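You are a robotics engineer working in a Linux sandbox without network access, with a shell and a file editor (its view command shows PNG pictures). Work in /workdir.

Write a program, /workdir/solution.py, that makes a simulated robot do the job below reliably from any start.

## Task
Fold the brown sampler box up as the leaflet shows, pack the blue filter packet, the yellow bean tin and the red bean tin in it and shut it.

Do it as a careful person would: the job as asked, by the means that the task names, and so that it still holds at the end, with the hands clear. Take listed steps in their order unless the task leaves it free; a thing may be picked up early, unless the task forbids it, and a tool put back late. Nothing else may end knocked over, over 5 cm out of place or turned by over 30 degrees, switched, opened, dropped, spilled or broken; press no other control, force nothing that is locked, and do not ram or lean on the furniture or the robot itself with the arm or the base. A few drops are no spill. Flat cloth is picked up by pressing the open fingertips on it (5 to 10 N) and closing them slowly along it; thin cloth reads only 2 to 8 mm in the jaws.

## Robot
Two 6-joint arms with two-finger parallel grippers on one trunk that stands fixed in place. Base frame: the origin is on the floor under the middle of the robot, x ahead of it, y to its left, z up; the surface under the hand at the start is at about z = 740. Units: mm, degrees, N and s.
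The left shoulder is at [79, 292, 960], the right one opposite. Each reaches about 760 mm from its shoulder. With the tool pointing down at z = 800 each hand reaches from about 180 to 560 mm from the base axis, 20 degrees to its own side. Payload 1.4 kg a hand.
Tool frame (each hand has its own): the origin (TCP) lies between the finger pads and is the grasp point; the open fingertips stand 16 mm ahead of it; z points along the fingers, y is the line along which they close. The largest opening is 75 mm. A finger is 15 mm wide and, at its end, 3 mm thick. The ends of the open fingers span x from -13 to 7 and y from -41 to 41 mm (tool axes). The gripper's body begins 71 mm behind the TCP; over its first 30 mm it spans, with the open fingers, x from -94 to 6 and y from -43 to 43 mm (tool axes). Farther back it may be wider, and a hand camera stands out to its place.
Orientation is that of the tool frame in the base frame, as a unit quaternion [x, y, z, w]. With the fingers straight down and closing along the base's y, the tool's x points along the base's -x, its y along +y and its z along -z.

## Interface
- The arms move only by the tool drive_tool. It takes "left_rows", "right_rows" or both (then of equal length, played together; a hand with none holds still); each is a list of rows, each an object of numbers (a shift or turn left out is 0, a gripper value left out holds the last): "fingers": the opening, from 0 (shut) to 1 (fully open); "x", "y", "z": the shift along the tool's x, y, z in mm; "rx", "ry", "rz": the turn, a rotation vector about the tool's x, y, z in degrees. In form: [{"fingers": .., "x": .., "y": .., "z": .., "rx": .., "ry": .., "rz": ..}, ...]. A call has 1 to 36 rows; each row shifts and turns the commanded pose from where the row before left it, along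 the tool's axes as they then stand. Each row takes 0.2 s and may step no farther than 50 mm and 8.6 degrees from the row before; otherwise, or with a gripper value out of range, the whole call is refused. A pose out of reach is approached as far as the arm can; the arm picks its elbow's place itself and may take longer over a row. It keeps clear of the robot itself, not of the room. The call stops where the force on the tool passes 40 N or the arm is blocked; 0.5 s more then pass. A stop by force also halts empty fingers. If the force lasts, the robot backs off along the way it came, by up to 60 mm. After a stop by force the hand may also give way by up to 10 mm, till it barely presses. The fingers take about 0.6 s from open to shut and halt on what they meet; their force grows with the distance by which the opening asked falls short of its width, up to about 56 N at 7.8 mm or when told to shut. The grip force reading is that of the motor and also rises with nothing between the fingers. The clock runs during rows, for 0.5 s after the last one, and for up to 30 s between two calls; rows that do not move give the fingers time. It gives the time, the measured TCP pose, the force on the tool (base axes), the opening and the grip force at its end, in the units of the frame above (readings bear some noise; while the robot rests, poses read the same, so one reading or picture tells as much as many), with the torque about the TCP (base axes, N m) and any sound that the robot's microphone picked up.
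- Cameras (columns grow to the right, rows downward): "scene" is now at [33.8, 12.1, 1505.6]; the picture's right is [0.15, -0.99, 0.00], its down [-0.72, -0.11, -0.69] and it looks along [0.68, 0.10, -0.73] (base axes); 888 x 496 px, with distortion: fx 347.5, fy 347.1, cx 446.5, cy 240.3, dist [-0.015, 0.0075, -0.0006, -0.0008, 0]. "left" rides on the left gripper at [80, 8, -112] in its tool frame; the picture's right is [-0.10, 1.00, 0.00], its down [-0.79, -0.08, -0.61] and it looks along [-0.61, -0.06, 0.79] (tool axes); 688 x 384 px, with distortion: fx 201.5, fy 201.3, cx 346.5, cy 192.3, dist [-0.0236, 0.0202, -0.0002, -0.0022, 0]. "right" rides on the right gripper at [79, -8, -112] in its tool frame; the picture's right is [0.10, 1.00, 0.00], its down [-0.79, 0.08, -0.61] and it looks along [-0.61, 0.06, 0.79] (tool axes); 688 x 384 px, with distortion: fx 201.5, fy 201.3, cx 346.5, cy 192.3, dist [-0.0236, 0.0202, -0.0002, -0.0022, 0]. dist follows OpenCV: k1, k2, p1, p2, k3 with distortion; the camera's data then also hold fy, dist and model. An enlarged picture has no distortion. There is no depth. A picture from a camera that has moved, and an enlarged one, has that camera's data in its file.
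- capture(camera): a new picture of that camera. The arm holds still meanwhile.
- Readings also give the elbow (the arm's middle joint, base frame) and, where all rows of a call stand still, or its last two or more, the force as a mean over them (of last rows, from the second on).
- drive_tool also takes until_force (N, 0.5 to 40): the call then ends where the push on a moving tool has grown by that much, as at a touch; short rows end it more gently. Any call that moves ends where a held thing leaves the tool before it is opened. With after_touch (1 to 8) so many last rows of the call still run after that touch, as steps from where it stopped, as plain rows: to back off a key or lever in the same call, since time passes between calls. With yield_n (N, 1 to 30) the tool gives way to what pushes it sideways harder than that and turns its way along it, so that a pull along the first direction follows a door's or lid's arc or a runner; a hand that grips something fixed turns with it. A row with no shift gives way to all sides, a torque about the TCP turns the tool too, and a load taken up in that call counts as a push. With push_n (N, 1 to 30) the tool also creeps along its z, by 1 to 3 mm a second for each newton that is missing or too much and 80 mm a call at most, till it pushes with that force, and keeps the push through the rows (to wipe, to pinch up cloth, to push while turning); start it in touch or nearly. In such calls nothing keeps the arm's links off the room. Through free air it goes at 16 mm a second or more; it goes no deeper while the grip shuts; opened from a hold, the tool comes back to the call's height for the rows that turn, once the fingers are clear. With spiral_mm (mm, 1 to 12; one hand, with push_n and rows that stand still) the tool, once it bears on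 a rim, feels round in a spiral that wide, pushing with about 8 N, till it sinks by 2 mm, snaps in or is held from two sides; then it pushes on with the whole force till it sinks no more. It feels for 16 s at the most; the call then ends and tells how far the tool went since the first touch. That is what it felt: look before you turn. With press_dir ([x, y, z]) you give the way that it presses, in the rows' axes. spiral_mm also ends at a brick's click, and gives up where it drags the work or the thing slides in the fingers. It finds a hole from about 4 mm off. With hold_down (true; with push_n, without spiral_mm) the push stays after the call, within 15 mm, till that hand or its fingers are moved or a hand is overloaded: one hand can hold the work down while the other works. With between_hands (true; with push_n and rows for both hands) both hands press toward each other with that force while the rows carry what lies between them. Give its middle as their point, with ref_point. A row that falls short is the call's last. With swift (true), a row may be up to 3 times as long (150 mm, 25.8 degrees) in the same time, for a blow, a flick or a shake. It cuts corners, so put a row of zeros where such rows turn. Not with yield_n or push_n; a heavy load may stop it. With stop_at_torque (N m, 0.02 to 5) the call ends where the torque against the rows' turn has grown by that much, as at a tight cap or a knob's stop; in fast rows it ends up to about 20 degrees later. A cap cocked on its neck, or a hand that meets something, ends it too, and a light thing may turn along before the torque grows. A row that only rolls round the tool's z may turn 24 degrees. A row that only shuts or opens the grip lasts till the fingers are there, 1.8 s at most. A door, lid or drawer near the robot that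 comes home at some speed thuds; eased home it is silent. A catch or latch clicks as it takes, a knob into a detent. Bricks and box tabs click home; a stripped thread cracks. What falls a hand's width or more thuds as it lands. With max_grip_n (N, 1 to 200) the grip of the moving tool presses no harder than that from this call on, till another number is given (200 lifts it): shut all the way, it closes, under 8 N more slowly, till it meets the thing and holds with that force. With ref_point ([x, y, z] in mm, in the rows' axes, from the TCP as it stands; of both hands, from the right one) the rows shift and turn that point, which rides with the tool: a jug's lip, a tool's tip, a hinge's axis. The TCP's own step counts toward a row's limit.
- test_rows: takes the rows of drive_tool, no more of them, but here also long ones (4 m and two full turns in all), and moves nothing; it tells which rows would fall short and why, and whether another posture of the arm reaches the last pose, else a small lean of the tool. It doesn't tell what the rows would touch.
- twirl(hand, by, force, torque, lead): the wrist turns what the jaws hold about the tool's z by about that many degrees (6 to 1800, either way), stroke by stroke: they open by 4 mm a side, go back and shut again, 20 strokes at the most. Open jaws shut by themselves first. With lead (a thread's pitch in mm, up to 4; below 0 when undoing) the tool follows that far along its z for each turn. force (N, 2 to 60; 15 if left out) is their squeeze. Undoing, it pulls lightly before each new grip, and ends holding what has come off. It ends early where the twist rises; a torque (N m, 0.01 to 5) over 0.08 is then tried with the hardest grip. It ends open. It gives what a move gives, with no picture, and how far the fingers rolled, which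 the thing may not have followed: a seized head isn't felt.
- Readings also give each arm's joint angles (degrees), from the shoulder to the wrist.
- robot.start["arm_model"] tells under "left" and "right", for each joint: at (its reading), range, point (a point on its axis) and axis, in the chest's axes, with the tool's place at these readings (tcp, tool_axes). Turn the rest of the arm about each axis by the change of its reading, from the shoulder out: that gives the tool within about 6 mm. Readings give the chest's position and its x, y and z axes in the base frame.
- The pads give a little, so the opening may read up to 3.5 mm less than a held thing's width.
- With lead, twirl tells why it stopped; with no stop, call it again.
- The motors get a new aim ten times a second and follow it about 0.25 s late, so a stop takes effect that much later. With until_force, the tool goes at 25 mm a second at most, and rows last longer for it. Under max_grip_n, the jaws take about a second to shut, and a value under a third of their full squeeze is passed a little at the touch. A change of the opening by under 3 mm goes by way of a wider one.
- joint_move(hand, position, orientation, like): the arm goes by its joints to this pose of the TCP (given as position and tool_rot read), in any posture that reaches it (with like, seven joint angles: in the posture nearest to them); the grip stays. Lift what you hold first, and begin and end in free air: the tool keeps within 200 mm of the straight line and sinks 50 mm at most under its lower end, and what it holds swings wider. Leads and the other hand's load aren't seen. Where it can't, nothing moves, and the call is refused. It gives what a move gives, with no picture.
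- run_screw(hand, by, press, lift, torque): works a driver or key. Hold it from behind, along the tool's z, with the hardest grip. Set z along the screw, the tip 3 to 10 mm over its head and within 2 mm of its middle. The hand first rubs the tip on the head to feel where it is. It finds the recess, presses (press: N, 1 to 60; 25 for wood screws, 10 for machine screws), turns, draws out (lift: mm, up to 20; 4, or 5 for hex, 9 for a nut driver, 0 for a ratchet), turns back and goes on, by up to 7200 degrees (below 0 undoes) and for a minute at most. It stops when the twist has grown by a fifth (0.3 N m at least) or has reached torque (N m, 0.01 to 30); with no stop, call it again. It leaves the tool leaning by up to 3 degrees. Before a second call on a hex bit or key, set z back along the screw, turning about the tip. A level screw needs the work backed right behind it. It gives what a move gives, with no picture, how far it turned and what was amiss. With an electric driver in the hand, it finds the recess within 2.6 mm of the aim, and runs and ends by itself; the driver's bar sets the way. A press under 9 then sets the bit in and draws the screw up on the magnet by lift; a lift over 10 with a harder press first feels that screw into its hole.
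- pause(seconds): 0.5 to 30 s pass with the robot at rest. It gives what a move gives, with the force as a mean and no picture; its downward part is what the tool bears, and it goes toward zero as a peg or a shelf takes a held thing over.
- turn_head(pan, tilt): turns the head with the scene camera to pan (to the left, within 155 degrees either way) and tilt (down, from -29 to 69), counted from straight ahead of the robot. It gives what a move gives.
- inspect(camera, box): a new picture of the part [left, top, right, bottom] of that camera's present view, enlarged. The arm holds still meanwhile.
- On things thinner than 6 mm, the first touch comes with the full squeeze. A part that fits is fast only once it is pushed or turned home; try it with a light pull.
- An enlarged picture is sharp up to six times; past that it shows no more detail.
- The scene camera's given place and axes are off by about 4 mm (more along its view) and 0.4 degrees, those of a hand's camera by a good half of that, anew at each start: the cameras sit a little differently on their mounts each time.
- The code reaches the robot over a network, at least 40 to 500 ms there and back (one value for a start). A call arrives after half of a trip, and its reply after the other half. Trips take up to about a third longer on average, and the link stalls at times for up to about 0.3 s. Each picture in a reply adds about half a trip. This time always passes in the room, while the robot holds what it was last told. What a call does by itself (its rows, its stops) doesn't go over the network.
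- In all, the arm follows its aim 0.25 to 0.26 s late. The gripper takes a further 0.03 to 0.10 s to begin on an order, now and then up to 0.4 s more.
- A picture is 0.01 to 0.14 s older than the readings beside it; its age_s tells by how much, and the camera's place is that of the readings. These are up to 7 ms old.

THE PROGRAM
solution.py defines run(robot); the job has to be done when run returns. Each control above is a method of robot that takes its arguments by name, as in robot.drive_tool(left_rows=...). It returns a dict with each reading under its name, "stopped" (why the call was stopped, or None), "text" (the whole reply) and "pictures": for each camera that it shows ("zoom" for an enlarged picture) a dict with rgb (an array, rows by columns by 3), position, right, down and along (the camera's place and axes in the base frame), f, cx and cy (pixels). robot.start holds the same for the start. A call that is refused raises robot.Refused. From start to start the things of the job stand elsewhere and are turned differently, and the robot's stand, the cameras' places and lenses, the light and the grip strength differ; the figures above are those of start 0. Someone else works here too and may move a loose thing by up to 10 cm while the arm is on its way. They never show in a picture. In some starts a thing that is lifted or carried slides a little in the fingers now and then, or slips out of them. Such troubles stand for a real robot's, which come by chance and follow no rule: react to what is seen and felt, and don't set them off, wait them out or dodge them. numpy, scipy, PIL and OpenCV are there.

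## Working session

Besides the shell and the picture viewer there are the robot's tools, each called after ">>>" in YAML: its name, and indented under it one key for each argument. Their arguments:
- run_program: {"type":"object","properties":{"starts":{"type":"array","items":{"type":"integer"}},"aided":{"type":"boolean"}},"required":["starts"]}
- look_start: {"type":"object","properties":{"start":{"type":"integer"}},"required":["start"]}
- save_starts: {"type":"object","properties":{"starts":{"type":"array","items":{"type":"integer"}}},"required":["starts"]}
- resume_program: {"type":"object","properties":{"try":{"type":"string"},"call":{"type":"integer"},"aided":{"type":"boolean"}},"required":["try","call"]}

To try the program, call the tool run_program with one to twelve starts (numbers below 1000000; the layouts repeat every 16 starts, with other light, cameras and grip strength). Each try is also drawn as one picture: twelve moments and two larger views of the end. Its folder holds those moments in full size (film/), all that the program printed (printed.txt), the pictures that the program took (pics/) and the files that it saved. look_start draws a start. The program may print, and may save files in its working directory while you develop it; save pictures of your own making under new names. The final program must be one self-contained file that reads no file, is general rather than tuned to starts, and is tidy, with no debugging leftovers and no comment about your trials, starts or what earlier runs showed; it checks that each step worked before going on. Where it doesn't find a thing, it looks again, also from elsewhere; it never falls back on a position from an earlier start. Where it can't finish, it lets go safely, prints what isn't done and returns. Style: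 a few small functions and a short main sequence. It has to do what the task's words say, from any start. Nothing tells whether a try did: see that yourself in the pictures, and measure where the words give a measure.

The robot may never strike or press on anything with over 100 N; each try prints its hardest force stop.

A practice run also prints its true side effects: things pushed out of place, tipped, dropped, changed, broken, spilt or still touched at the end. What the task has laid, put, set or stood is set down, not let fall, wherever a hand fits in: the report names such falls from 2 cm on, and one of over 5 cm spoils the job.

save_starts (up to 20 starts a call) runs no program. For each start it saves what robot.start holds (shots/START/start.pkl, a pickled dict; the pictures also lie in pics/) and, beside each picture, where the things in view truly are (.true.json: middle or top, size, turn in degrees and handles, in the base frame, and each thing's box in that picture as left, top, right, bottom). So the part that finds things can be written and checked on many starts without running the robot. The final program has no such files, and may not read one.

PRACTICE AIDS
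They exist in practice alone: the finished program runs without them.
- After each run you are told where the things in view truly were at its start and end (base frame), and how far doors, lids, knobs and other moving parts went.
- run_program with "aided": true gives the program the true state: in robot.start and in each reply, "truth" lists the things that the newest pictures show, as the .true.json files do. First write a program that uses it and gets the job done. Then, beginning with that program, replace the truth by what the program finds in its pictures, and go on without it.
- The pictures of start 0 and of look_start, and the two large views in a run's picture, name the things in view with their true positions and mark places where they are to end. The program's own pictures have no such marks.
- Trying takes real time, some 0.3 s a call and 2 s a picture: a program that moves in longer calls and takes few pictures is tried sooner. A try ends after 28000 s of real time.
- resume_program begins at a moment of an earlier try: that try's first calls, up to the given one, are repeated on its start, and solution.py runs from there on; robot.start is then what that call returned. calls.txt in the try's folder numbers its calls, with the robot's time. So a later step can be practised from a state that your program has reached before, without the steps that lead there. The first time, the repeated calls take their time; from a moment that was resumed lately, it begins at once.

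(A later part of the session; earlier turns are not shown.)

>>> run_program:
  starts: [61,62,63,64,65,66,67,68,69,70,75,91]
  aided: true

```text
start 61: the program ran to its end; ended at 1160 s after 686 calls; force stops 2, the hardest at 40 N; side effects: none; picture: runs/056_start61/film.png
truly, at the start (base frame, mm): brown sampler box middle [422.0, -241.0, 741.0], turned 164.0 degrees; blue filter packet middle [451.0, 220.0, 749.0], turned 8.0 degrees; brown sampler box inside top [422.0, -243.0, 743.0], turned 164.0 degrees; yellow bean tin middle [463.0, 128.0, 750.0], turned -31.0 degrees; red bean tin middle [625.0, 106.0, 750.0], turned 63.0 degrees; brown sampler box right side middle [313.0, -210.0, 741.0], turned to 0.0 degrees (shut 90.0, open 0.0); brown sampler box right front ear middle [346.0, -97.0, 741.0], turned to -0.0 degrees (shut 90.0, open 0.0); brown sampler box front wall middle [455.0, -128.0, 741.0], turned to -0.0 degrees (shut 90.0, open 0.0); brown sampler box wall top middle [463.0, -99.0, 741.0], turned to -0.0 degrees (shut 90.0, open 0.0); brown sampler box right back ear middle [281.0, -323.0, 741.0], turned to 0.0 degrees (shut 90.0, open 0.0); brown sampler box inner wall middle [471.0, -71.0, 741.0], turned to -0.0 degrees (shut 90.0, open 0.0); brown sampler box back wall middle [389.0, -355.0, 741.0], turned to -0.0 degrees (shut 90.0, open 0.0); brown sampler box left side middle [531.0, -273.0, 741.0], turned to 0.0 degrees (shut 90.0, open 0.0); brown sampler box left front ear middle [563.0, -160.0, 741.0], turned to -0.0 degrees (shut 90.0, open 0.0); brown sampler box left back ear middle [498.0, -386.0, 741.0], turned to 0.0 degrees (shut 90.0, open 0.0); brown sampler box right lid wing middle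 [258.0, -438.0, 741.0], turned to 0.0 degrees (shut 90.0, open 0.0)
truly, at the end (base frame, mm): brown sampler box middle [386.0, 14.0, 741.0], turned -176.0 degrees
truly, parts that move: brown sampler box right side turns from 90 (shut) to 0 (open) degrees: 0 at the start, 0 to 158.7 on the way, 91.4 at the end; brown sampler box right front ear turns from 90 (shut) to 0 (open) degrees: -0 at the start, -71.4 to 148.4 on the way, 89.6 at the end; brown sampler box front wall turns from 90 (shut) to 0 (open) degrees: -0 at the start, -0.3 to 90.6 on the way, 89.5 at the end; brown sampler box wall top turns from 90 (shut) to 0 (open) degrees: -0 at the start, -0 to 97.1 on the way, 90.4 at the end; brown sampler box right back ear turns from 90 (shut) to 0 (open) degrees: 0 at the start, -71.4 to 144.7 on the way, 86.1 at the end; brown sampler box inner wall turns from 90 (shut) to 0 (open) degrees: -0 at the start, -0.2 to 109.4 on the way, 88.8 at the end; brown sampler box back wall turns from 90 (shut) to 0 (open) degrees: -0 at the start, -2.2 to 45.3 on the way, 45.3 at the end; brown sampler box left side turns from 90 (shut) to 0 (open) degrees: 0 at the start, 0 to 156.5 on the way, 90.9 at the end

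start 62: the program ran to its end; ended at 1480 s after 732 calls; force stops 2, the hardest at 40 N; side effects: none; picture: runs/056_start62/film.png
truly, at the start (base frame, mm): brown sampler box middle [427.0, -142.0, 741.0], turned -171.0 degrees; blue filter packet middle [635.0, 81.0, 749.0], turned 16.0 degrees; brown sampler box inside top [428.0, -144.0, 743.0], turned -171.0 degrees; yellow bean tin middle [466.0, 166.0, 750.0], turned -119.0 degrees; red bean tin middle [603.0, 188.0, 750.0], turned -15.0 degrees; brown sampler box right side middle [316.0, -160.0, 741.0], turned to 0.0 degrees (shut 90.0, open 0.0); brown sampler box right front ear middle [297.0, -44.0, 741.0], turned to -0.0 degrees (shut 90.0, open 0.0); brown sampler box front wall middle [409.0, -25.0, 741.0], turned to -0.0 degrees (shut 90.0, open 0.0); brown sampler box wall top middle [404.0, 4.0, 741.0], turned to -0.0 degrees (shut 90.0, open 0.0); brown sampler box right back ear middle [334.0, -276.0, 741.0], turned to 0.0 degrees (shut 90.0, open 0.0); brown sampler box inner wall middle [399.0, 34.0, 741.0], turned to -0.0 degrees (shut 90.0, open 0.0); brown sampler box back wall middle [446.0, -259.0, 741.0], turned to -0.0 degrees (shut 90.0, open 0.0); brown sampler box left side middle [539.0, -124.0, 741.0], turned to 0.0 degrees (shut 90.0, open 0.0); brown sampler box left front ear middle [520.0, -8.0, 741.0], turned to -0.0 degrees (shut 90.0, open 0.0); brown sampler box left back ear middle [557.0, -240.0, 741.0], turned to 0.0 degrees (shut 90.0, open 0.0); brown sampler box right lid wing middle [363.0, -390.0, 741.0], turned to 0.0 degrees (shut 90.0, open 0.0)
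truly, at the end (base frame, mm): brown sampler box middle [382.0, 31.0, 741.0], turned -178.0 degrees; brown sampler box wall top middle [379.0, 119.0, 795.0], turned to 81.8 degrees (shut 90.0, open 0.0)
truly, parts that move: brown sampler box right side turns from 90 (shut) to 0 (open) degrees: 0 at the start, 0 to 157.5 on the way, 89.6 at the end; brown sampler box right front ear turns from 90 (shut) to 0 (open) degrees: -0 at the start, -67.5 to 144.8 on the way, 89.6 at the end; brown sampler box front wall turns from 90 (shut) to 0 (open) degrees: -0 at the start, -0.3 to 90.7 on the way, 89.5 at the end; brown sampler box wall top turns from 90 (shut) to 0 (open) degrees: -0 at the start, -0.1 to 96.4 on the way, 81.8 at the end; brown sampler box right back ear turns from 90 (shut) to 0 (open) degrees: 0 at the start, -67.5 to 145 on the way, 85.1 at the end; brown sampler box inner wall turns from 90 (shut) to 0 (open) degrees: -0 at the start, -0.2 to 109 on the way, 97.3 at the end; brown sampler box back wall turns from 90 (shut) to 0 (open) degrees: -0 at the start, -2.3 to 39.6 on the way, 36.8 at the end; brown sampler box left side turns from 90 (shut) to 0 (open) degrees: 0 at the start, 0 to 147.2 on the way, 89.6 at the end

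start 63: the program ran to its end; ended at 1179 s after 664 calls; force stops 0; side effects: none; picture: runs/056_start63/film.png
truly, at the start (base frame, mm): brown sampler box middle [455.0, -279.0, 741.0], turned 162.0 degrees; blue filter packet middle [589.0, 167.0, 749.0], turned -114.0 degrees; brown sampler box inside top [455.0, -280.0, 743.0], turned 162.0 degrees; yellow bean tin middle [455.0, 151.0, 750.0], turned -142.0 degrees; red bean tin middle [444.0, 31.0, 750.0], turned 98.0 degrees; brown sampler box right side middle [348.0, -244.0, 741.0], turned to -0.0 degrees (shut 90.0, open 0.0); brown sampler box right front ear middle [384.0, -132.0, 741.0], turned to -0.0 degrees (shut 90.0, open 0.0); brown sampler box right back ear middle [312.0, -356.0, 741.0], turned to 0.0 degrees (shut 90.0, open 0.0); brown sampler box front wall middle [492.0, -166.0, 741.0], turned to -0.0 degrees (shut 90.0, open 0.0); brown sampler box wall top middle [501.0, -137.0, 741.0], turned to -0.0 degrees (shut 90.0, open 0.0); brown sampler box inner wall middle [510.0, -109.0, 741.0], turned to -0.0 degrees (shut 90.0, open 0.0); brown sampler box back wall middle [419.0, -391.0, 741.0], turned to -0.0 degrees (shut 90.0, open 0.0); brown sampler box right lid wing middle [286.0, -471.0, 741.0], turned to 0.0 degrees (shut 90.0, open 0.0); brown sampler box left side middle [563.0, -313.0, 741.0], turned to -0.0 degrees (shut 90.0, open 0.0); brown sampler box left front ear middle [599.0, -201.0, 741.0], turned to -0.0 degrees (shut 90.0, open 0.0); brown sampler box lid middle [385.0, -499.0, 741.0], turned to 0.0 degrees (shut 90.0, open 0.0)
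truly, at the end (base frame, mm): brown sampler box middle [424.0, 28.0, 741.0], turned -179.0 degrees
truly, parts that move: brown sampler box right side turns from 90 (shut) to 0 (open) degrees: -0 at the start, -0 to 153.6 on the way, 89.7 at the end; brown sampler box right front ear turns from 90 (shut) to 0 (open) degrees: -0 at the start, -54.6 to 146.5 on the way, 89.6 at the end; brown sampler box right back ear turns from 90 (shut) to 0 (open) degrees: 0 at the start, -54.6 to 144.5 on the way, 86.2 at the end; brown sampler box front wall turns from 90 (shut) to 0 (open) degrees: -0 at the start, -0.3 to 91 on the way, 89.5 at the end; brown sampler box wall top turns from 90 (shut) to 0 (open) degrees: -0 at the start, -0 to 94.2 on the way, 80.9 at the end; brown sampler box inner wall turns from 90 (shut) to 0 (open) degrees: -0 at the start, -0 to 108.2 on the way, 98.2 at the end; brown sampler box back wall turns from 90 (shut) to 0 (open) degrees: -0 at the start, -2.1 to 39.2 on the way, 39.2 at the end; brown sampler box right lid wing turns from 90 (shut) to 0 (open) degrees: 0 at the start, 0 to 166.6 on the way, 89.9 at the end

start 64: the program ran to its end; ended at 1155 s after 652 calls; force stops 0; side effects: none; picture: runs/056_start64/film.png
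truly, at the start (base frame, mm): brown sampler box middle [498.0, -94.0, 741.0], turned 160.0 degrees; blue filter packet middle [612.0, 196.0, 749.0], turned -138.0 degrees; brown sampler box inside top [497.0, -96.0, 743.0], turned 160.0 degrees; yellow bean tin middle [403.0, 151.0, 750.0], turned 87.0 degrees; red bean tin middle [701.0, 77.0, 750.0], turned -99.0 degrees; brown sampler box right back ear middle [352.0, -167.0, 741.0], turned to 0.0 degrees (shut 90.0, open 0.0); brown sampler box right side middle [391.0, -56.0, 741.0], turned to 0.0 degrees (shut 90.0, open 0.0); brown sampler box back wall middle [458.0, -205.0, 741.0], turned to -0.0 degrees (shut 90.0, open 0.0); brown sampler box right lid wing middle [322.0, -281.0, 741.0], turned to 0.0 degrees (shut 90.0, open 0.0); brown sampler box right front ear middle [431.0, 55.0, 741.0], turned to -0.0 degrees (shut 90.0, open 0.0); brown sampler box lid middle [420.0, -312.0, 741.0], turned to 0.0 degrees (shut 90.0, open 0.0); brown sampler box front wall middle [538.0, 17.0, 741.0], turned to -0.0 degrees (shut 90.0, open 0.0); brown sampler box wall top middle [548.0, 46.0, 741.0], turned to -0.0 degrees (shut 90.0, open 0.0); brown sampler box left back ear middle [565.0, -243.0, 741.0], turned to 0.0 degrees (shut 90.0, open 0.0); brown sampler box left side middle [605.0, -132.0, 741.0], turned to 0.0 degrees (shut 90.0, open 0.0); brown sampler box inner wall middle [558.0, 73.0, 741.0], turned to -0.0 degrees (shut 90.0, open 0.0)
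truly, at the end (base frame, mm): brown sampler box middle [425.0, 29.0, 741.0], turned -178.0 degrees; blue filter packet middle [388.0, 56.0, 752.0], turned -88.0 degrees
truly, parts that move: brown sampler box right back ear turns from 90 (shut) to 0 (open) degrees: 0 at the start, -71.2 to 142.6 on the way, 84.7 at the end; brown sampler box right side turns from 90 (shut) to 0 (open) degrees: 0 at the start, 0 to 158.7 on the way, 89.7 at the end; brown sampler box back wall turns from 90 (shut) to 0 (open) degrees: -0 at the start, -2.1 to 39.3 on the way, 39.3 at the end; brown sampler box right lid wing turns from 90 (shut) to 0 (open) degrees: 0 at the start, 0 to 168.2 on the way, 90.2 at the end; brown sampler box right front ear turns from 90 (shut) to 0 (open) degrees: -0 at the start, -71.3 to 151.7 on the way, 89.6 at the end; brown sampler box lid turns from 90 (shut) to 0 (open) degrees: 0 at the start, -1.5 to 94.4 on the way, 94.4 at the end; brown sampler box front wall turns from 90 (shut) to 0 (open) degrees: -0 at the start, -0.3 to 91.1 on the way, 89.5 at the end; brown sampler box wall top turns from 90 (shut) to 0 (open) degrees: -0 at the start, -0.1 to 98 on the way, 81.2 at the end

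start 65: the program ran to its end; ended at 1357 s after 766 calls; force stops 0; side effects: none; picture: runs/056_start65/film.png
truly, at the start (base frame, mm): brown sampler box middle [494.0, -131.0, 741.0], turned 155.0 degrees; blue filter packet middle [517.0, 203.0, 749.0], turned -158.0 degrees; brown sampler box inside top [494.0, -133.0, 743.0], turned 155.0 degrees; yellow bean tin middle [377.0, 123.0, 750.0], turned -130.0 degrees; red bean tin middle [712.0, 174.0, 750.0], turned -141.0 degrees; brown sampler box right back ear middle [343.0, -191.0, 741.0], turned to 0.0 degrees (shut 90.0, open 0.0); brown sampler box right side middle [392.0, -84.0, 741.0], turned to 0.0 degrees (shut 90.0, open 0.0); brown sampler box right lid wing middle [303.0, -301.0, 741.0], turned to 0.0 degrees (shut 90.0, open 0.0); brown sampler box back wall middle [445.0, -239.0, 741.0], turned to -0.0 degrees (shut 90.0, open 0.0); brown sampler box right front ear middle [441.0, 23.0, 741.0], turned to -0.0 degrees (shut 90.0, open 0.0); brown sampler box lid middle [398.0, -341.0, 741.0], turned to 0.0 degrees (shut 90.0, open 0.0); brown sampler box front wall middle [544.0, -24.0, 741.0], turned to -0.0 degrees (shut 90.0, open 0.0); brown sampler box wall top middle [557.0, 3.0, 741.0], turned to -0.0 degrees (shut 90.0, open 0.0); brown sampler box left back ear middle [548.0, -285.0, 741.0], turned to 0.0 degrees (shut 90.0, open 0.0); brown sampler box left side middle [597.0, -179.0, 741.0], turned to -0.0 degrees (shut 90.0, open 0.0); brown sampler box inner wall middle [569.0, 30.0, 741.0], turned to -0.0 degrees (shut 90.0, open 0.0)
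truly, at the end (base frame, mm): brown sampler box middle [427.0, 41.0, 741.0], turned 178.0 degrees
truly, parts that move: brown sampler box right back ear turns from 90 (shut) to 0 (open) degrees: 0 at the start, -54.1 to 145.8 on the way, 86.1 at the end; brown sampler box right side turns from 90 (shut) to 0 (open) degrees: 0 at the start, 0 to 153.5 on the way, 89.6 at the end; brown sampler box right lid wing turns from 90 (shut) to 0 (open) degrees: 0 at the start, 0 to 167 on the way, 90.1 at the end; brown sampler box back wall turns from 90 (shut) to 0 (open) degrees: -0 at the start, -1.1 to 39.2 on the way, 39.2 at the end; brown sampler box right front ear turns from 90 (shut) to 0 (open) degrees: -0 at the start, -54.2 to 145.5 on the way, 89.6 at the end; brown sampler box lid turns from 90 (shut) to 0 (open) degrees: 0 at the start, -1.5 to 93.9 on the way, 93.9 at the end; brown sampler box front wall turns from 90 (shut) to 0 (open) degrees: -0 at the start, -0.4 to 90.9 on the way, 89.5 at the end; brown sampler box wall top turns from 90 (shut) to 0 (open) degrees: -0 at the start, -0.1 to 97.6 on the way, 80.5 at the end

start 66: the program ran to its end; ended at 1219 s after 757 calls; force stops 4, the hardest at 50 N; side effects: none; picture: runs/056_start66/film.png
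truly, at the start (base frame, mm): brown sampler box middle [390.0, -216.0, 741.0], turned -175.0 degrees; blue filter packet middle [563.0, 48.0, 749.0], turned -23.0 degrees; brown sampler box inside top [390.0, -217.0, 743.0], turned -175.0 degrees; yellow bean tin middle [298.0, 60.0, 750.0], turned 102.0 degrees; red bean tin middle [442.0, 153.0, 750.0], turned -61.0 degrees; brown sampler box right side middle [277.0, -225.0, 741.0], turned to 0.0 degrees (shut 90.0, open 0.0); brown sampler box right front ear middle [268.0, -108.0, 741.0], turned to -0.0 degrees (shut 90.0, open 0.0); brown sampler box front wall middle [380.0, -98.0, 741.0], turned to -0.0 degrees (shut 90.0, open 0.0); brown sampler box right back ear middle [287.0, -342.0, 741.0], turned to 0.0 degrees (shut 90.0, open 0.0); brown sampler box back wall middle [400.0, -334.0, 741.0], turned to -0.0 degrees (shut 90.0, open 0.0); brown sampler box wall top middle [378.0, -68.0, 741.0], turned to -0.0 degrees (shut 90.0, open 0.0); brown sampler box left side middle [503.0, -207.0, 741.0], turned to 0.0 degrees (shut 90.0, open 0.0); brown sampler box inner wall middle [376.0, -39.0, 741.0], turned to -0.0 degrees (shut 90.0, open 0.0); brown sampler box left front ear middle [493.0, -89.0, 741.0], turned to -0.0 degrees (shut 90.0, open 0.0); brown sampler box left back ear middle [512.0, -324.0, 741.0], turned to 0.0 degrees (shut 90.0, open 0.0); brown sampler box lid middle [409.0, -446.0, 741.0], turned to 0.0 degrees (shut 90.0, open 0.0)
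truly, at the end (base frame, mm): brown sampler box middle [375.0, 46.0, 741.0], turned -178.0 degrees; blue filter packet middle [339.0, 83.0, 752.0], turned -87.0 degrees; brown sampler box inside top [375.0, 45.0, 743.0], turned -178.0 degrees; yellow bean tin middle [413.0, 76.0, 753.0], turned 160.0 degrees; red bean tin middle [377.0, 11.0, 753.0], turned -88.0 degrees; brown sampler box wall top middle [372.0, 135.0, 795.0], turned to 82.3 degrees (shut 90.0, open 0.0); brown sampler box front wall middle [372.0, 138.0, 768.0], turned to 89.5 degrees (shut 90.0, open 0.0); brown sampler box inner wall middle [372.0, 131.0, 769.0], turned to 96.8 degrees (shut 90.0, open 0.0)
truly, parts that move: brown sampler box right side turns from 90 (shut) to 0 (open) degrees: 0 at the start, 0 to 159.1 on the way, 90.3 at the end; brown sampler box right front ear turns from 90 (shut) to 0 (open) degrees: -0 at the start, -72.7 to 149.4 on the way, 89.6 at the end; brown sampler box front wall turns from 90 (shut) to 0 (open) degrees: -0 at the start, -0.4 to 90.9 on the way, 89.5 at the end; brown sampler box right back ear turns from 90 (shut) to 0 (open) degrees: 0 at the start, -72.6 to 147.3 on the way, 87.4 at the end; brown sampler box back wall turns from 90 (shut) to 0 (open) degrees: -0 at the start, -2.3 to 48.5 on the way, 48.5 at the end; brown sampler box wall top turns from 90 (shut) to 0 (open) degrees: -0 at the start, -0.1 to 96.2 on the way, 82.3 at the end; brown sampler box left side turns from 90 (shut) to 0 (open) degrees: 0 at the start, 0 to 156.8 on the way, 90.6 at the end; brown sampler box inner wall turns from 90 (shut) to 0 (open) degrees: -0 at the start, -0.1 to 101.8 on the way, 96.8 at the end
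Not done: shutting the lid

start 67: the program ran to its end; ended at 1166 s after 705 calls; force stops 0; side effects: none; picture: runs/056_start67/film.png
truly, at the start (base frame, mm): brown sampler box middle [377.0, -251.0, 741.0], turned 153.0 degrees; blue filter packet middle [502.0, 27.0, 749.0], turned 120.0 degrees; brown sampler box inside top [376.0, -253.0, 743.0], turned 153.0 degrees; yellow bean tin middle [403.0, 25.0, 750.0], turned 164.0 degrees; red bean tin middle [424.0, 192.0, 750.0], turned -166.0 degrees; brown sampler box right front ear middle [328.0, -96.0, 741.0], turned to -0.0 degrees (shut 90.0, open 0.0); brown sampler box right side middle [276.0, -201.0, 741.0], turned to 0.0 degrees (shut 90.0, open 0.0); brown sampler box front wall middle [430.0, -145.0, 741.0], turned to -0.0 degrees (shut 90.0, open 0.0); brown sampler box right back ear middle [223.0, -306.0, 741.0], turned to 0.0 degrees (shut 90.0, open 0.0); brown sampler box back wall middle [324.0, -357.0, 741.0], turned to -0.0 degrees (shut 90.0, open 0.0); brown sampler box wall top middle [443.0, -119.0, 741.0], turned to -0.0 degrees (shut 90.0, open 0.0); brown sampler box left side middle [478.0, -302.0, 741.0], turned to -0.0 degrees (shut 90.0, open 0.0); brown sampler box inner wall middle [456.0, -92.0, 741.0], turned to -0.0 degrees (shut 90.0, open 0.0); brown sampler box left front ear middle [531.0, -197.0, 741.0], turned to -0.0 degrees (shut 90.0, open 0.0); brown sampler box left back ear middle [425.0, -407.0, 741.0], turned to 0.0 degrees (shut 90.0, open 0.0); brown sampler box right lid wing middle [180.0, -415.0, 741.0], turned to 0.0 degrees (shut 90.0, open 0.0)
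truly, at the end (base frame, mm): brown sampler box middle [380.0, 22.0, 741.0], turned -179.0 degrees; brown sampler box wall top middle [378.0, 111.0, 794.0], turned to 91.6 degrees (shut 90.0, open 0.0)
truly, parts that move: brown sampler box right front ear turns from 90 (shut) to 0 (open) degrees: -0 at the start, -70 to 145.9 on the way, 89.6 at the end; brown sampler box right side turns from 90 (shut) to 0 (open) degrees: 0 at the start, 0 to 158.3 on the way, 89.6 at the end; brown sampler box front wall turns from 90 (shut) to 0 (open) degrees: -0 at the start, -0.2 to 90.8 on the way, 89.5 at the end; brown sampler box right back ear turns from 90 (shut) to 0 (open) degrees: 0 at the start, -70 to 143.2 on the way, 85.6 at the end; brown sampler box back wall turns from 90 (shut) to 0 (open) degrees: -0 at the start, -1.8 to 39.3 on the way, 39.3 at the end; brown sampler box wall top turns from 90 (shut) to 0 (open) degrees: -0 at the start, -0 to 98.6 on the way, 91.6 at the end; brown sampler box left side turns from 90 (shut) to 0 (open) degrees: -0 at the start, -0 to 153.8 on the way, 90.2 at the end; brown sampler box inner wall turns from 90 (shut) to 0 (open) degrees: -0 at the start, -0.1 to 110 on the way, 87.6 at the end

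start 68: the program ran to its end; ended at 1193 s after 728 calls; force stops 0; side effects: none; picture: runs/056_start68/film.png
truly, at the start (base frame, mm): brown sampler box middle [453.0, -129.0, 741.0], turned -171.0 degrees; blue filter packet middle [604.0, 277.0, 749.0], turned 0.0 degrees; brown sampler box inside top [453.0, -131.0, 743.0], turned -171.0 degrees; yellow bean tin middle [498.0, 206.0, 750.0], turned 37.0 degrees; red bean tin middle [607.0, 127.0, 750.0], turned -106.0 degrees; brown sampler box right front ear middle [322.0, -31.0, 741.0], turned to -0.0 degrees (shut 90.0, open 0.0); brown sampler box right side middle [341.0, -147.0, 741.0], turned to 0.0 degrees (shut 90.0, open 0.0); brown sampler box front wall middle [434.0, -12.0, 741.0], turned to -0.0 degrees (shut 90.0, open 0.0); brown sampler box wall top middle [429.0, 17.0, 741.0], turned to -0.0 degrees (shut 90.0, open 0.0); brown sampler box inner wall middle [424.0, 46.0, 741.0], turned to -0.0 degrees (shut 90.0, open 0.0); brown sampler box right back ear middle [360.0, -263.0, 741.0], turned to 0.0 degrees (shut 90.0, open 0.0); brown sampler box back wall middle [472.0, -246.0, 741.0], turned to -0.0 degrees (shut 90.0, open 0.0); brown sampler box left front ear middle [545.0, 5.0, 741.0], turned to -0.0 degrees (shut 90.0, open 0.0); brown sampler box left side middle [564.0, -111.0, 741.0], turned to 0.0 degrees (shut 90.0, open 0.0); brown sampler box left back ear middle [583.0, -227.0, 741.0], turned to 0.0 degrees (shut 90.0, open 0.0); brown sampler box right lid wing middle [389.0, -377.0, 741.0], turned to 0.0 degrees (shut 90.0, open 0.0)
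truly, at the end (base frame, mm): brown sampler box middle [440.0, 41.0, 741.0], turned 175.0 degrees; blue filter packet middle [407.0, 74.0, 752.0], turned 85.0 degrees
truly, parts that move: brown sampler box right front ear turns from 90 (shut) to 0 (open) degrees: -0 at the start, -73.2 to 146.8 on the way, 89.6 at the end; brown sampler box right side turns from 90 (shut) to 0 (open) degrees: 0 at the start, 0 to 159.3 on the way, 89.6 at the end; brown sampler box front wall turns from 90 (shut) to 0 (open) degrees: -0 at the start, -0.3 to 91.1 on the way, 89.5 at the end; brown sampler box wall top turns from 90 (shut) to 0 (open) degrees: -0 at the start, -0 to 97.8 on the way, 81.9 at the end; brown sampler box inner wall turns from 90 (shut) to 0 (open) degrees: -0 at the start, -0.1 to 110 on the way, 97.2 at the end; brown sampler box right back ear turns from 90 (shut) to 0 (open) degrees: 0 at the start, -73.1 to 144.4 on the way, 85.2 at the end; brown sampler box back wall turns from 90 (shut) to 0 (open) degrees: -0 at the start, -1.5 to 39.5 on the way, 38.7 at the end; brown sampler box left front ear turns from 90 (shut) to 0 (open) degrees: -0 at the start, -68.9 to 148.6 on the way, 89.6 at the end

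start 69: the program ran to its end; ended at 1208 s after 635 calls; force stops 0; side effects: none; picture: runs/056_start69/film.png
truly, at the start (base frame, mm): brown sampler box middle [375.0, -151.0, 741.0], turned 173.0 degrees; blue filter packet middle [500.0, 128.0, 749.0], turned -45.0 degrees; brown sampler box inside top [374.0, -153.0, 743.0], turned 173.0 degrees; yellow bean tin middle [361.0, 109.0, 750.0], turned 153.0 degrees; red bean tin middle [603.0, 160.0, 750.0], turned -102.0 degrees; brown sampler box back wall middle [359.0, -269.0, 741.0], turned to -0.0 degrees (shut 90.0, open 0.0); brown sampler box right side middle [262.0, -137.0, 741.0], turned to -0.0 degrees (shut 90.0, open 0.0); brown sampler box left side middle [487.0, -166.0, 741.0], turned to -0.0 degrees (shut 90.0, open 0.0); brown sampler box right back ear middle [247.0, -253.0, 741.0], turned to 0.0 degrees (shut 90.0, open 0.0); brown sampler box front wall middle [390.0, -34.0, 741.0], turned to -0.0 degrees (shut 90.0, open 0.0); brown sampler box left back ear middle [471.0, -283.0, 741.0], turned to 0.0 degrees (shut 90.0, open 0.0); brown sampler box right front ear middle [278.0, -20.0, 741.0], turned to -0.0 degrees (shut 90.0, open 0.0); brown sampler box wall top middle [394.0, -4.0, 741.0], turned to -0.0 degrees (shut 90.0, open 0.0); brown sampler box left front ear middle [502.0, -50.0, 741.0], turned to -0.0 degrees (shut 90.0, open 0.0); brown sampler box lid middle [345.0, -381.0, 741.0], turned to 0.0 degrees (shut 90.0, open 0.0); brown sampler box inner wall middle [398.0, 25.0, 741.0], turned to -0.0 degrees (shut 90.0, open 0.0)
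truly, at the end (base frame, mm): brown sampler box middle [385.0, 26.0, 741.0], turned -176.0 degrees; blue filter packet middle [346.0, 54.0, 752.0], turned -86.0 degrees; brown sampler box wall top middle [379.0, 114.0, 795.0], turned to 81.7 degrees (shut 90.0, open 0.0)
truly, parts that move: brown sampler box back wall turns from 90 (shut) to 0 (open) degrees: -0 at the start, -2.1 to 39.5 on the way, 39.4 at the end; brown sampler box right side turns from 90 (shut) to 0 (open) degrees: -0 at the start, -0 to 157.3 on the way, 89.6 at the end; brown sampler box left side turns from 90 (shut) to 0 (open) degrees: -0 at the start, -0 to 156.4 on the way, 91.3 at the end; brown sampler box right back ear turns from 90 (shut) to 0 (open) degrees: 0 at the start, -66.7 to 141.7 on the way, 85.3 at the end; brown sampler box front wall turns from 90 (shut) to 0 (open) degrees: -0 at the start, -0.8 to 90.7 on the way, 89.5 at the end; brown sampler box left back ear turns from 90 (shut) to 0 (open) degrees: 0 at the start, -63.9 to 157.4 on the way, 92.1 at the end; brown sampler box right front ear turns from 90 (shut) to 0 (open) degrees: -0 at the start, -66.7 to 149.7 on the way, 89.6 at the end; brown sampler box wall top turns from 90 (shut) to 0 (open) degrees: -0 at the start, -0 to 97 on the way, 81.7 at the end

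start 70: the program ran to its end; ended at 1203 s after 741 calls; force stops 3, the hardest at 40 N; side effects: none; picture: runs/056_start70/film.png
truly, at the start (base frame, mm): brown sampler box middle [429.0, -128.0, 741.0], turned 177.0 degrees; blue filter packet middle [647.0, -15.0, 749.0], turned -3.0 degrees; brown sampler box inside top [429.0, -130.0, 743.0], turned 177.0 degrees; yellow bean tin middle [262.0, 92.0, 750.0], turned 103.0 degrees; red bean tin middle [657.0, 79.0, 750.0], turned -140.0 degrees; brown sampler box right front ear middle [323.0, -5.0, 741.0], turned to -0.0 degrees (shut 90.0, open 0.0); brown sampler box inner wall middle [439.0, 49.0, 741.0], turned to -0.0 degrees (shut 90.0, open 0.0); brown sampler box wall top middle [438.0, 20.0, 741.0], turned to -0.0 degrees (shut 90.0, open 0.0); brown sampler box right side middle [316.0, -122.0, 741.0], turned to 0.0 degrees (shut 90.0, open 0.0); brown sampler box front wall middle [436.0, -10.0, 741.0], turned to -0.0 degrees (shut 90.0, open 0.0); brown sampler box right back ear middle [310.0, -239.0, 741.0], turned to 0.0 degrees (shut 90.0, open 0.0); brown sampler box back wall middle [423.0, -246.0, 741.0], turned to -0.0 degrees (shut 90.0, open 0.0); brown sampler box left front ear middle [549.0, -17.0, 741.0], turned to -0.0 degrees (shut 90.0, open 0.0); brown sampler box right lid wing middle [313.0, -357.0, 741.0], turned to 0.0 degrees (shut 90.0, open 0.0); brown sampler box left side middle [542.0, -135.0, 741.0], turned to 0.0 degrees (shut 90.0, open 0.0); brown sampler box lid middle [416.0, -359.0, 741.0], turned to 0.0 degrees (shut 90.0, open 0.0)
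truly, at the end (base frame, mm): brown sampler box middle [392.0, 23.0, 741.0], turned -175.0 degrees; leaflet middle [656.0, -408.0, 873.0], turned -95.0 degrees; brown sampler box wall top middle [385.0, 111.0, 795.0], turned to 82.2 degrees (shut 90.0, open 0.0)
truly, parts that move: brown sampler box right front ear turns from 90 (shut) to 0 (open) degrees: -0 at the start, -72.3 to 147.8 on the way, 89.6 at the end; brown sampler box inner wall turns from 90 (shut) to 0 (open) degrees: -0 at the start, -0 to 110.9 on the way, 97 at the end; brown sampler box wall top turns from 90 (shut) to 0 (open) degrees: -0 at the start, -0.1 to 96.8 on the way, 82.2 at the end; brown sampler box right side turns from 90 (shut) to 0 (open) degrees: 0 at the start, 0 to 159 on the way, 89.6 at the end; brown sampler box front wall turns from 90 (shut) to 0 (open) degrees: -0 at the start, -0.3 to 90.8 on the way, 89.5 at the end; brown sampler box right back ear turns from 90 (shut) to 0 (open) degrees: 0 at the start, -72.3 to 142.1 on the way, 84.8 at the end; brown sampler box back wall turns from 90 (shut) to 0 (open) degrees: -0 at the start, -2.1 to 39.2 on the way, 39.2 at the end; brown sampler box left front ear turns from 90 (shut) to 0 (open) degrees: -0 at the start, -39.2 to 147.9 on the way, 89.6 at the end

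start 75: the program ran to its end; ended at 1130 s after 662 calls; force stops 1, the hardest at 40 N; side effects: none; picture: runs/056_start75/film.png
truly, at the start (base frame, mm): brown sampler box middle [508.0, 17.0, 741.0], turned 168.0 degrees; blue filter packet middle [741.0, 184.0, 749.0], turned 130.0 degrees; brown sampler box inside top [508.0, 16.0, 743.0], turned 168.0 degrees; yellow bean tin middle [483.0, 330.0, 750.0], turned -110.0 degrees; red bean tin middle [691.0, 287.0, 750.0], turned -110.0 degrees; brown sampler box right back ear middle [373.0, -75.0, 741.0], turned to 0.0 degrees (shut 90.0, open 0.0); brown sampler box right front ear middle [421.0, 156.0, 741.0], turned to -0.0 degrees (shut 90.0, open 0.0); brown sampler box right side middle [397.0, 41.0, 741.0], turned to 0.0 degrees (shut 90.0, open 0.0); brown sampler box right lid wing middle [359.0, -191.0, 741.0], turned to 0.0 degrees (shut 90.0, open 0.0); brown sampler box inner wall middle [544.0, 191.0, 741.0], turned to -0.0 degrees (shut 90.0, open 0.0); brown sampler box wall top middle [538.0, 162.0, 741.0], turned to -0.0 degrees (shut 90.0, open 0.0); brown sampler box back wall middle [484.0, -98.0, 741.0], turned to -0.0 degrees (shut 90.0, open 0.0); brown sampler box front wall middle [532.0, 133.0, 741.0], turned to -0.0 degrees (shut 90.0, open 0.0); brown sampler box lid middle [461.0, -209.0, 741.0], turned to 0.0 degrees (shut 90.0, open 0.0); brown sampler box left front ear middle [643.0, 109.0, 741.0], turned to -0.0 degrees (shut 90.0, open 0.0); brown sampler box left back ear middle [594.0, -121.0, 741.0], turned to 0.0 degrees (shut 90.0, open 0.0)
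truly, at the end (base frame, mm): brown sampler box middle [434.0, 31.0, 741.0], turned -179.0 degrees; blue filter packet middle [399.0, 61.0, 752.0], turned 90.0 degrees
truly, parts that move: brown sampler box right back ear turns from 90 (shut) to 0 (open) degrees: 0 at the start, -33 to 143 on the way, 84.8 at the end; brown sampler box right front ear turns from 90 (shut) to 0 (open) degrees: -0 at the start, -33 to 149 on the way, 89.6 at the end; brown sampler box right side turns from 90 (shut) to 0 (open) degrees: 0 at the start, 0 to 148 on the way, 89.7 at the end; brown sampler box right lid wing turns from 90 (shut) to 0 (open) degrees: 0 at the start, 0 to 166.7 on the way, 89.9 at the end; brown sampler box inner wall turns from 90 (shut) to 0 (open) degrees: -0 at the start, -0.5 to 110.5 on the way, 97.9 at the end; brown sampler box wall top turns from 90 (shut) to 0 (open) degrees: -0 at the start, -0 to 95.9 on the way, 81.2 at the end; brown sampler box back wall turns from 90 (shut) to 0 (open) degrees: -0 at the start, -0.6 to 39.3 on the way, 39.3 at the end; brown sampler box front wall turns from 90 (shut) to 0 (open) degrees: -0 at the start, -0.8 to 90.8 on the way, 89.5 at the end

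start 91: the program ran to its end; ended at 1260 s after 639 calls; force stops 0; side effects: none; picture: runs/056_start91/film.png
truly, at the start (base frame, mm): brown sampler box middle [508.0, 17.0, 741.0], turned 168.0 degrees; blue filter packet middle [741.0, 184.0, 749.0], turned 130.0 degrees; brown sampler box inside top [508.0, 16.0, 743.0], turned 168.0 degrees; yellow bean tin middle [483.0, 330.0, 750.0], turned -110.0 degrees; red bean tin middle [691.0, 287.0, 750.0], turned -110.0 degrees; brown sampler box right back ear middle [373.0, -75.0, 741.0], turned to 0.0 degrees (shut 90.0, open 0.0); brown sampler box right side middle [397.0, 41.0, 741.0], turned to 0.0 degrees (shut 90.0, open 0.0); brown sampler box right front ear middle [421.0, 156.0, 741.0], turned to -0.0 degrees (shut 90.0, open 0.0); brown sampler box right lid wing middle [359.0, -191.0, 741.0], turned to 0.0 degrees (shut 90.0, open 0.0); brown sampler box inner wall middle [544.0, 191.0, 741.0], turned to -0.0 degrees (shut 90.0, open 0.0); brown sampler box wall top middle [538.0, 162.0, 741.0], turned to -0.0 degrees (shut 90.0, open 0.0); brown sampler box back wall middle [484.0, -98.0, 741.0], turned to -0.0 degrees (shut 90.0, open 0.0); brown sampler box front wall middle [532.0, 133.0, 741.0], turned to -0.0 degrees (shut 90.0, open 0.0); brown sampler box lid middle [461.0, -209.0, 741.0], turned to 0.0 degrees (shut 90.0, open 0.0); brown sampler box left back ear middle [594.0, -121.0, 741.0], turned to 0.0 degrees (shut 90.0, open 0.0); brown sampler box lid flap middle [438.0, -315.0, 741.0], turned to 0.0 degrees (shut 90.0, open 0.0)
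truly, at the end (base frame, mm): brown sampler box middle [443.0, 14.0, 741.0], turned -177.0 degrees; blue filter packet middle [407.0, 43.0, 752.0], turned 92.0 degrees
truly, parts that move: brown sampler box right back ear turns from 90 (shut) to 0 (open) degrees: 0 at the start, -73.6 to 144.7 on the way, 86.4 at the end; brown sampler box right side turns from 90 (shut) to 0 (open) degrees: 0 at the start, 0 to 159.4 on the way, 89.6 at the end; brown sampler box right front ear turns from 90 (shut) to 0 (open) degrees: -0 at the start, -73.6 to 147.5 on the way, 89.6 at the end; brown sampler box right lid wing turns from 90 (shut) to 0 (open) degrees: 0 at the start, 0 to 167.4 on the way, 89.9 at the end; brown sampler box inner wall turns from 90 (shut) to 0 (open) degrees: -0 at the start, -0.3 to 111 on the way, 96.6 at the end; brown sampler box wall top turns from 90 (shut) to 0 (open) degrees: -0 at the start, -0.1 to 97.8 on the way, 82.6 at the end; brown sampler box back wall turns from 90 (shut) to 0 (open) degrees: -0 at the start, -2.1 to 39.3 on the way, 39.3 at the end; brown sampler box front wall turns from 90 (shut) to 0 (open) degrees: -0 at the start, -0.3 to 91.1 on the way, 89.5 at the end
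```

```bash
cd /workdir; python3 summ.py 056 2>&1 | cut -c1-220 | head -80; grep -l HOOK runs/056*/log.txt
```

```text
start61 h385 sett-b sett-y sett-r plac ^nw14 ^nw27 nw=48 nw=78 nw=94 ^fw14 ^fw28 fw=94 ^I7 ^I15 ^I21 ffe=87 nfe=5 nfe=88 F90/80/99 nbe=5 nbe=71 nbe=87 fbe=93 movi ^nwi9 ^nwi26 nwi=91 ^fwi11 ^fwi31 fwi=92 ^flap18 ^flap33 
start62 h385 sett-y sett-r sett-b plac ^nw5 ^nw20 ^nw31 nw=48 nw=93 ^fw5 ^fw21 ^fw32 fw=88 ^I6 ^I12 ^I15 ^I18 ^I25 ffe=88 nfe=5 nfe=87 F52/53/56 F90/81/99 nbe=82 nbe=86 fbe=94 movi ^nwi0 ^nwi0!((right hand): force on too
start63 h419 sett-y sett-r sett-b plac ^nw0 ^nw13 ^nw25 nw=47 nw=90 ^fw14 ^fw27 fw=88 ^I5 ^I9 ^I13 ^I16 ^I19 ^I25 ffe=88 nfe=4 nfe=88 F90/79/100 nbe=71 nbe=87 fbe=90 movi movi ^nwi8 ^nwi25 nwi=88 ^fwi10 ^fwi28 fwi=93 ^fl
start64 h416 sett-y sett-b!(blue filter packet is not) sett-b sett-r plac ^nw14 ^nw26 nw=46 nw=94 ^fw13 ^fw27 fw=95 ^I8 ^I14 ^I20 ffe=88 nfe=5 nfe=90 F90/87/98 nbe=7 nbe=83 fbe=94 movi ^nwi2 ^nwi2 ^nwi19 ^nwi30 nwi=89 ^f
start65 h419 sett-y sett-b sett-r plac ^nw1 ^nw1 ^nw2 ^nw7 ^nw21 ^nw31 nw=46 nw=91 ^fw14 ^fw24 fw=88 ^I5 ^I14 ^I17 ^I20 ffe=86 nfe=4 nfe=89 F53/52/56 F90/79/100 nbe=83 nbe=88 fbe=94 movi ^nwi-1 ^nwi0 ^nwi18 ^nwi27 nwi=92
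start66 h385 sett-y sett-r sett-b plac ^nw5 ^nw20 ^nw32 nw=46 nw=94 ^fw15 ^fw29 fw=94 ^I6 ^I12 ^I16 ^I20 ffe=87 nfe=5 nfe=88 F52/47/58 F53/46/58!((left hand): force on tool) F90/81/99 nbe=5 nbe=80 nbe=84 fbe=91 movi ^nwi
start67 h385 sett-r sett-y sett-b plac ^nw11 ^nw23 nw=46 nw=94 ^fw12 ^fw26 fw=92 ^I7 ^I10 ^I15 ^I16 ^I19 ^I21 ffe=87 nfe=5 nfe=88 F52/52/56 F90/79/99 nbe=81 nbe=85 fbe=94 movi ^nwi6 ^nwi24 nwi=91 ^fwi6 ^fwi28 fwi=93 ^fla
start68 h413 sett-y sett-b!(blue filter packet is out) sett-b sett-b sett-r plac ^nw11 ^nw17 ^nw21 ^nw31 nw=46 nw=94 ^fw14 ^fw31 fw=95 ^I8 ^I14 ^I20 ffe=88 nfe=5 nfe=88 F53/45/58 F90/80/99 nbe=5 nbe=85 fbe=93 movi ^nwi0 
start69 h385 sett-y sett-b sett-r plac ^nw15 ^nw28 nw=46 nw=93 ^fw15 ^fw31 fw=94 ^I7 ^I12 ^I16 ^I20 ffe=88 nfe=5 nfe=88 F90/79/100 nbe=85 fbe=93 movi ^nwi3 ^nwi19 ^nwi32 nwi=92 ^fwi23 ^fwi35 fwi=92 ^flap19 ^flap32 flap=7
start70 h385 sett-y sett-r sett-b sett-b sett-b plac ^nw0 ^nw8 ^nw21 ^nw31 nw=45 nw=83 nw=94 ^fw13 ^fw29 fw=89 ^I7 ^I12 ^I19 ^I26 ffe=88 nfe=5 nfe=88 F91/79/100 nbe=10 nbe=80 nbe=84 fbe=94 movi ^nwi0!((right hand): force
start75 h413 sett-r sett-b sett-b plac ^nw15 ^nw26 nw=47 nw=87 ^fw14 ^fw30 fw=95 ^I2 ^I7 ^I13 ^I19 ^I22 ffe=86 nfe=88 F90/82/99 nbe=82 nbe=85 fbe=93 movi ^nwi0 ^nwi0 ^nwi0 ^nwi9 ^nwi28 nwi=91 ^fwi14 ^fwi33 fwi=93 ^flap18
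start91 h419 sett-r sett-b sett-b plac ^nw0 ^nw4 ^nw5 ^nw17 ^nw28 nw=48 nw=94 ^fw14 ^fw26 fw=95 ^I7 ^I15 ^I21 ffe=88 nfe=5 nfe=88 F90/80/99 nbe=5 nbe=80 nbe=87 fbe=94 movi ^nwi17 ^nwi31 nwi=93 ^fwi8 ^fwi35 fwi=94 ^flap8 
runs/056_start61/log.txt
runs/056_start62/log.txt
runs/056_start65/log.txt
runs/056_start66/log.txt
runs/056_start67/log.txt
runs/056_start68/log.txt
runs/056_start91/log.txt
```

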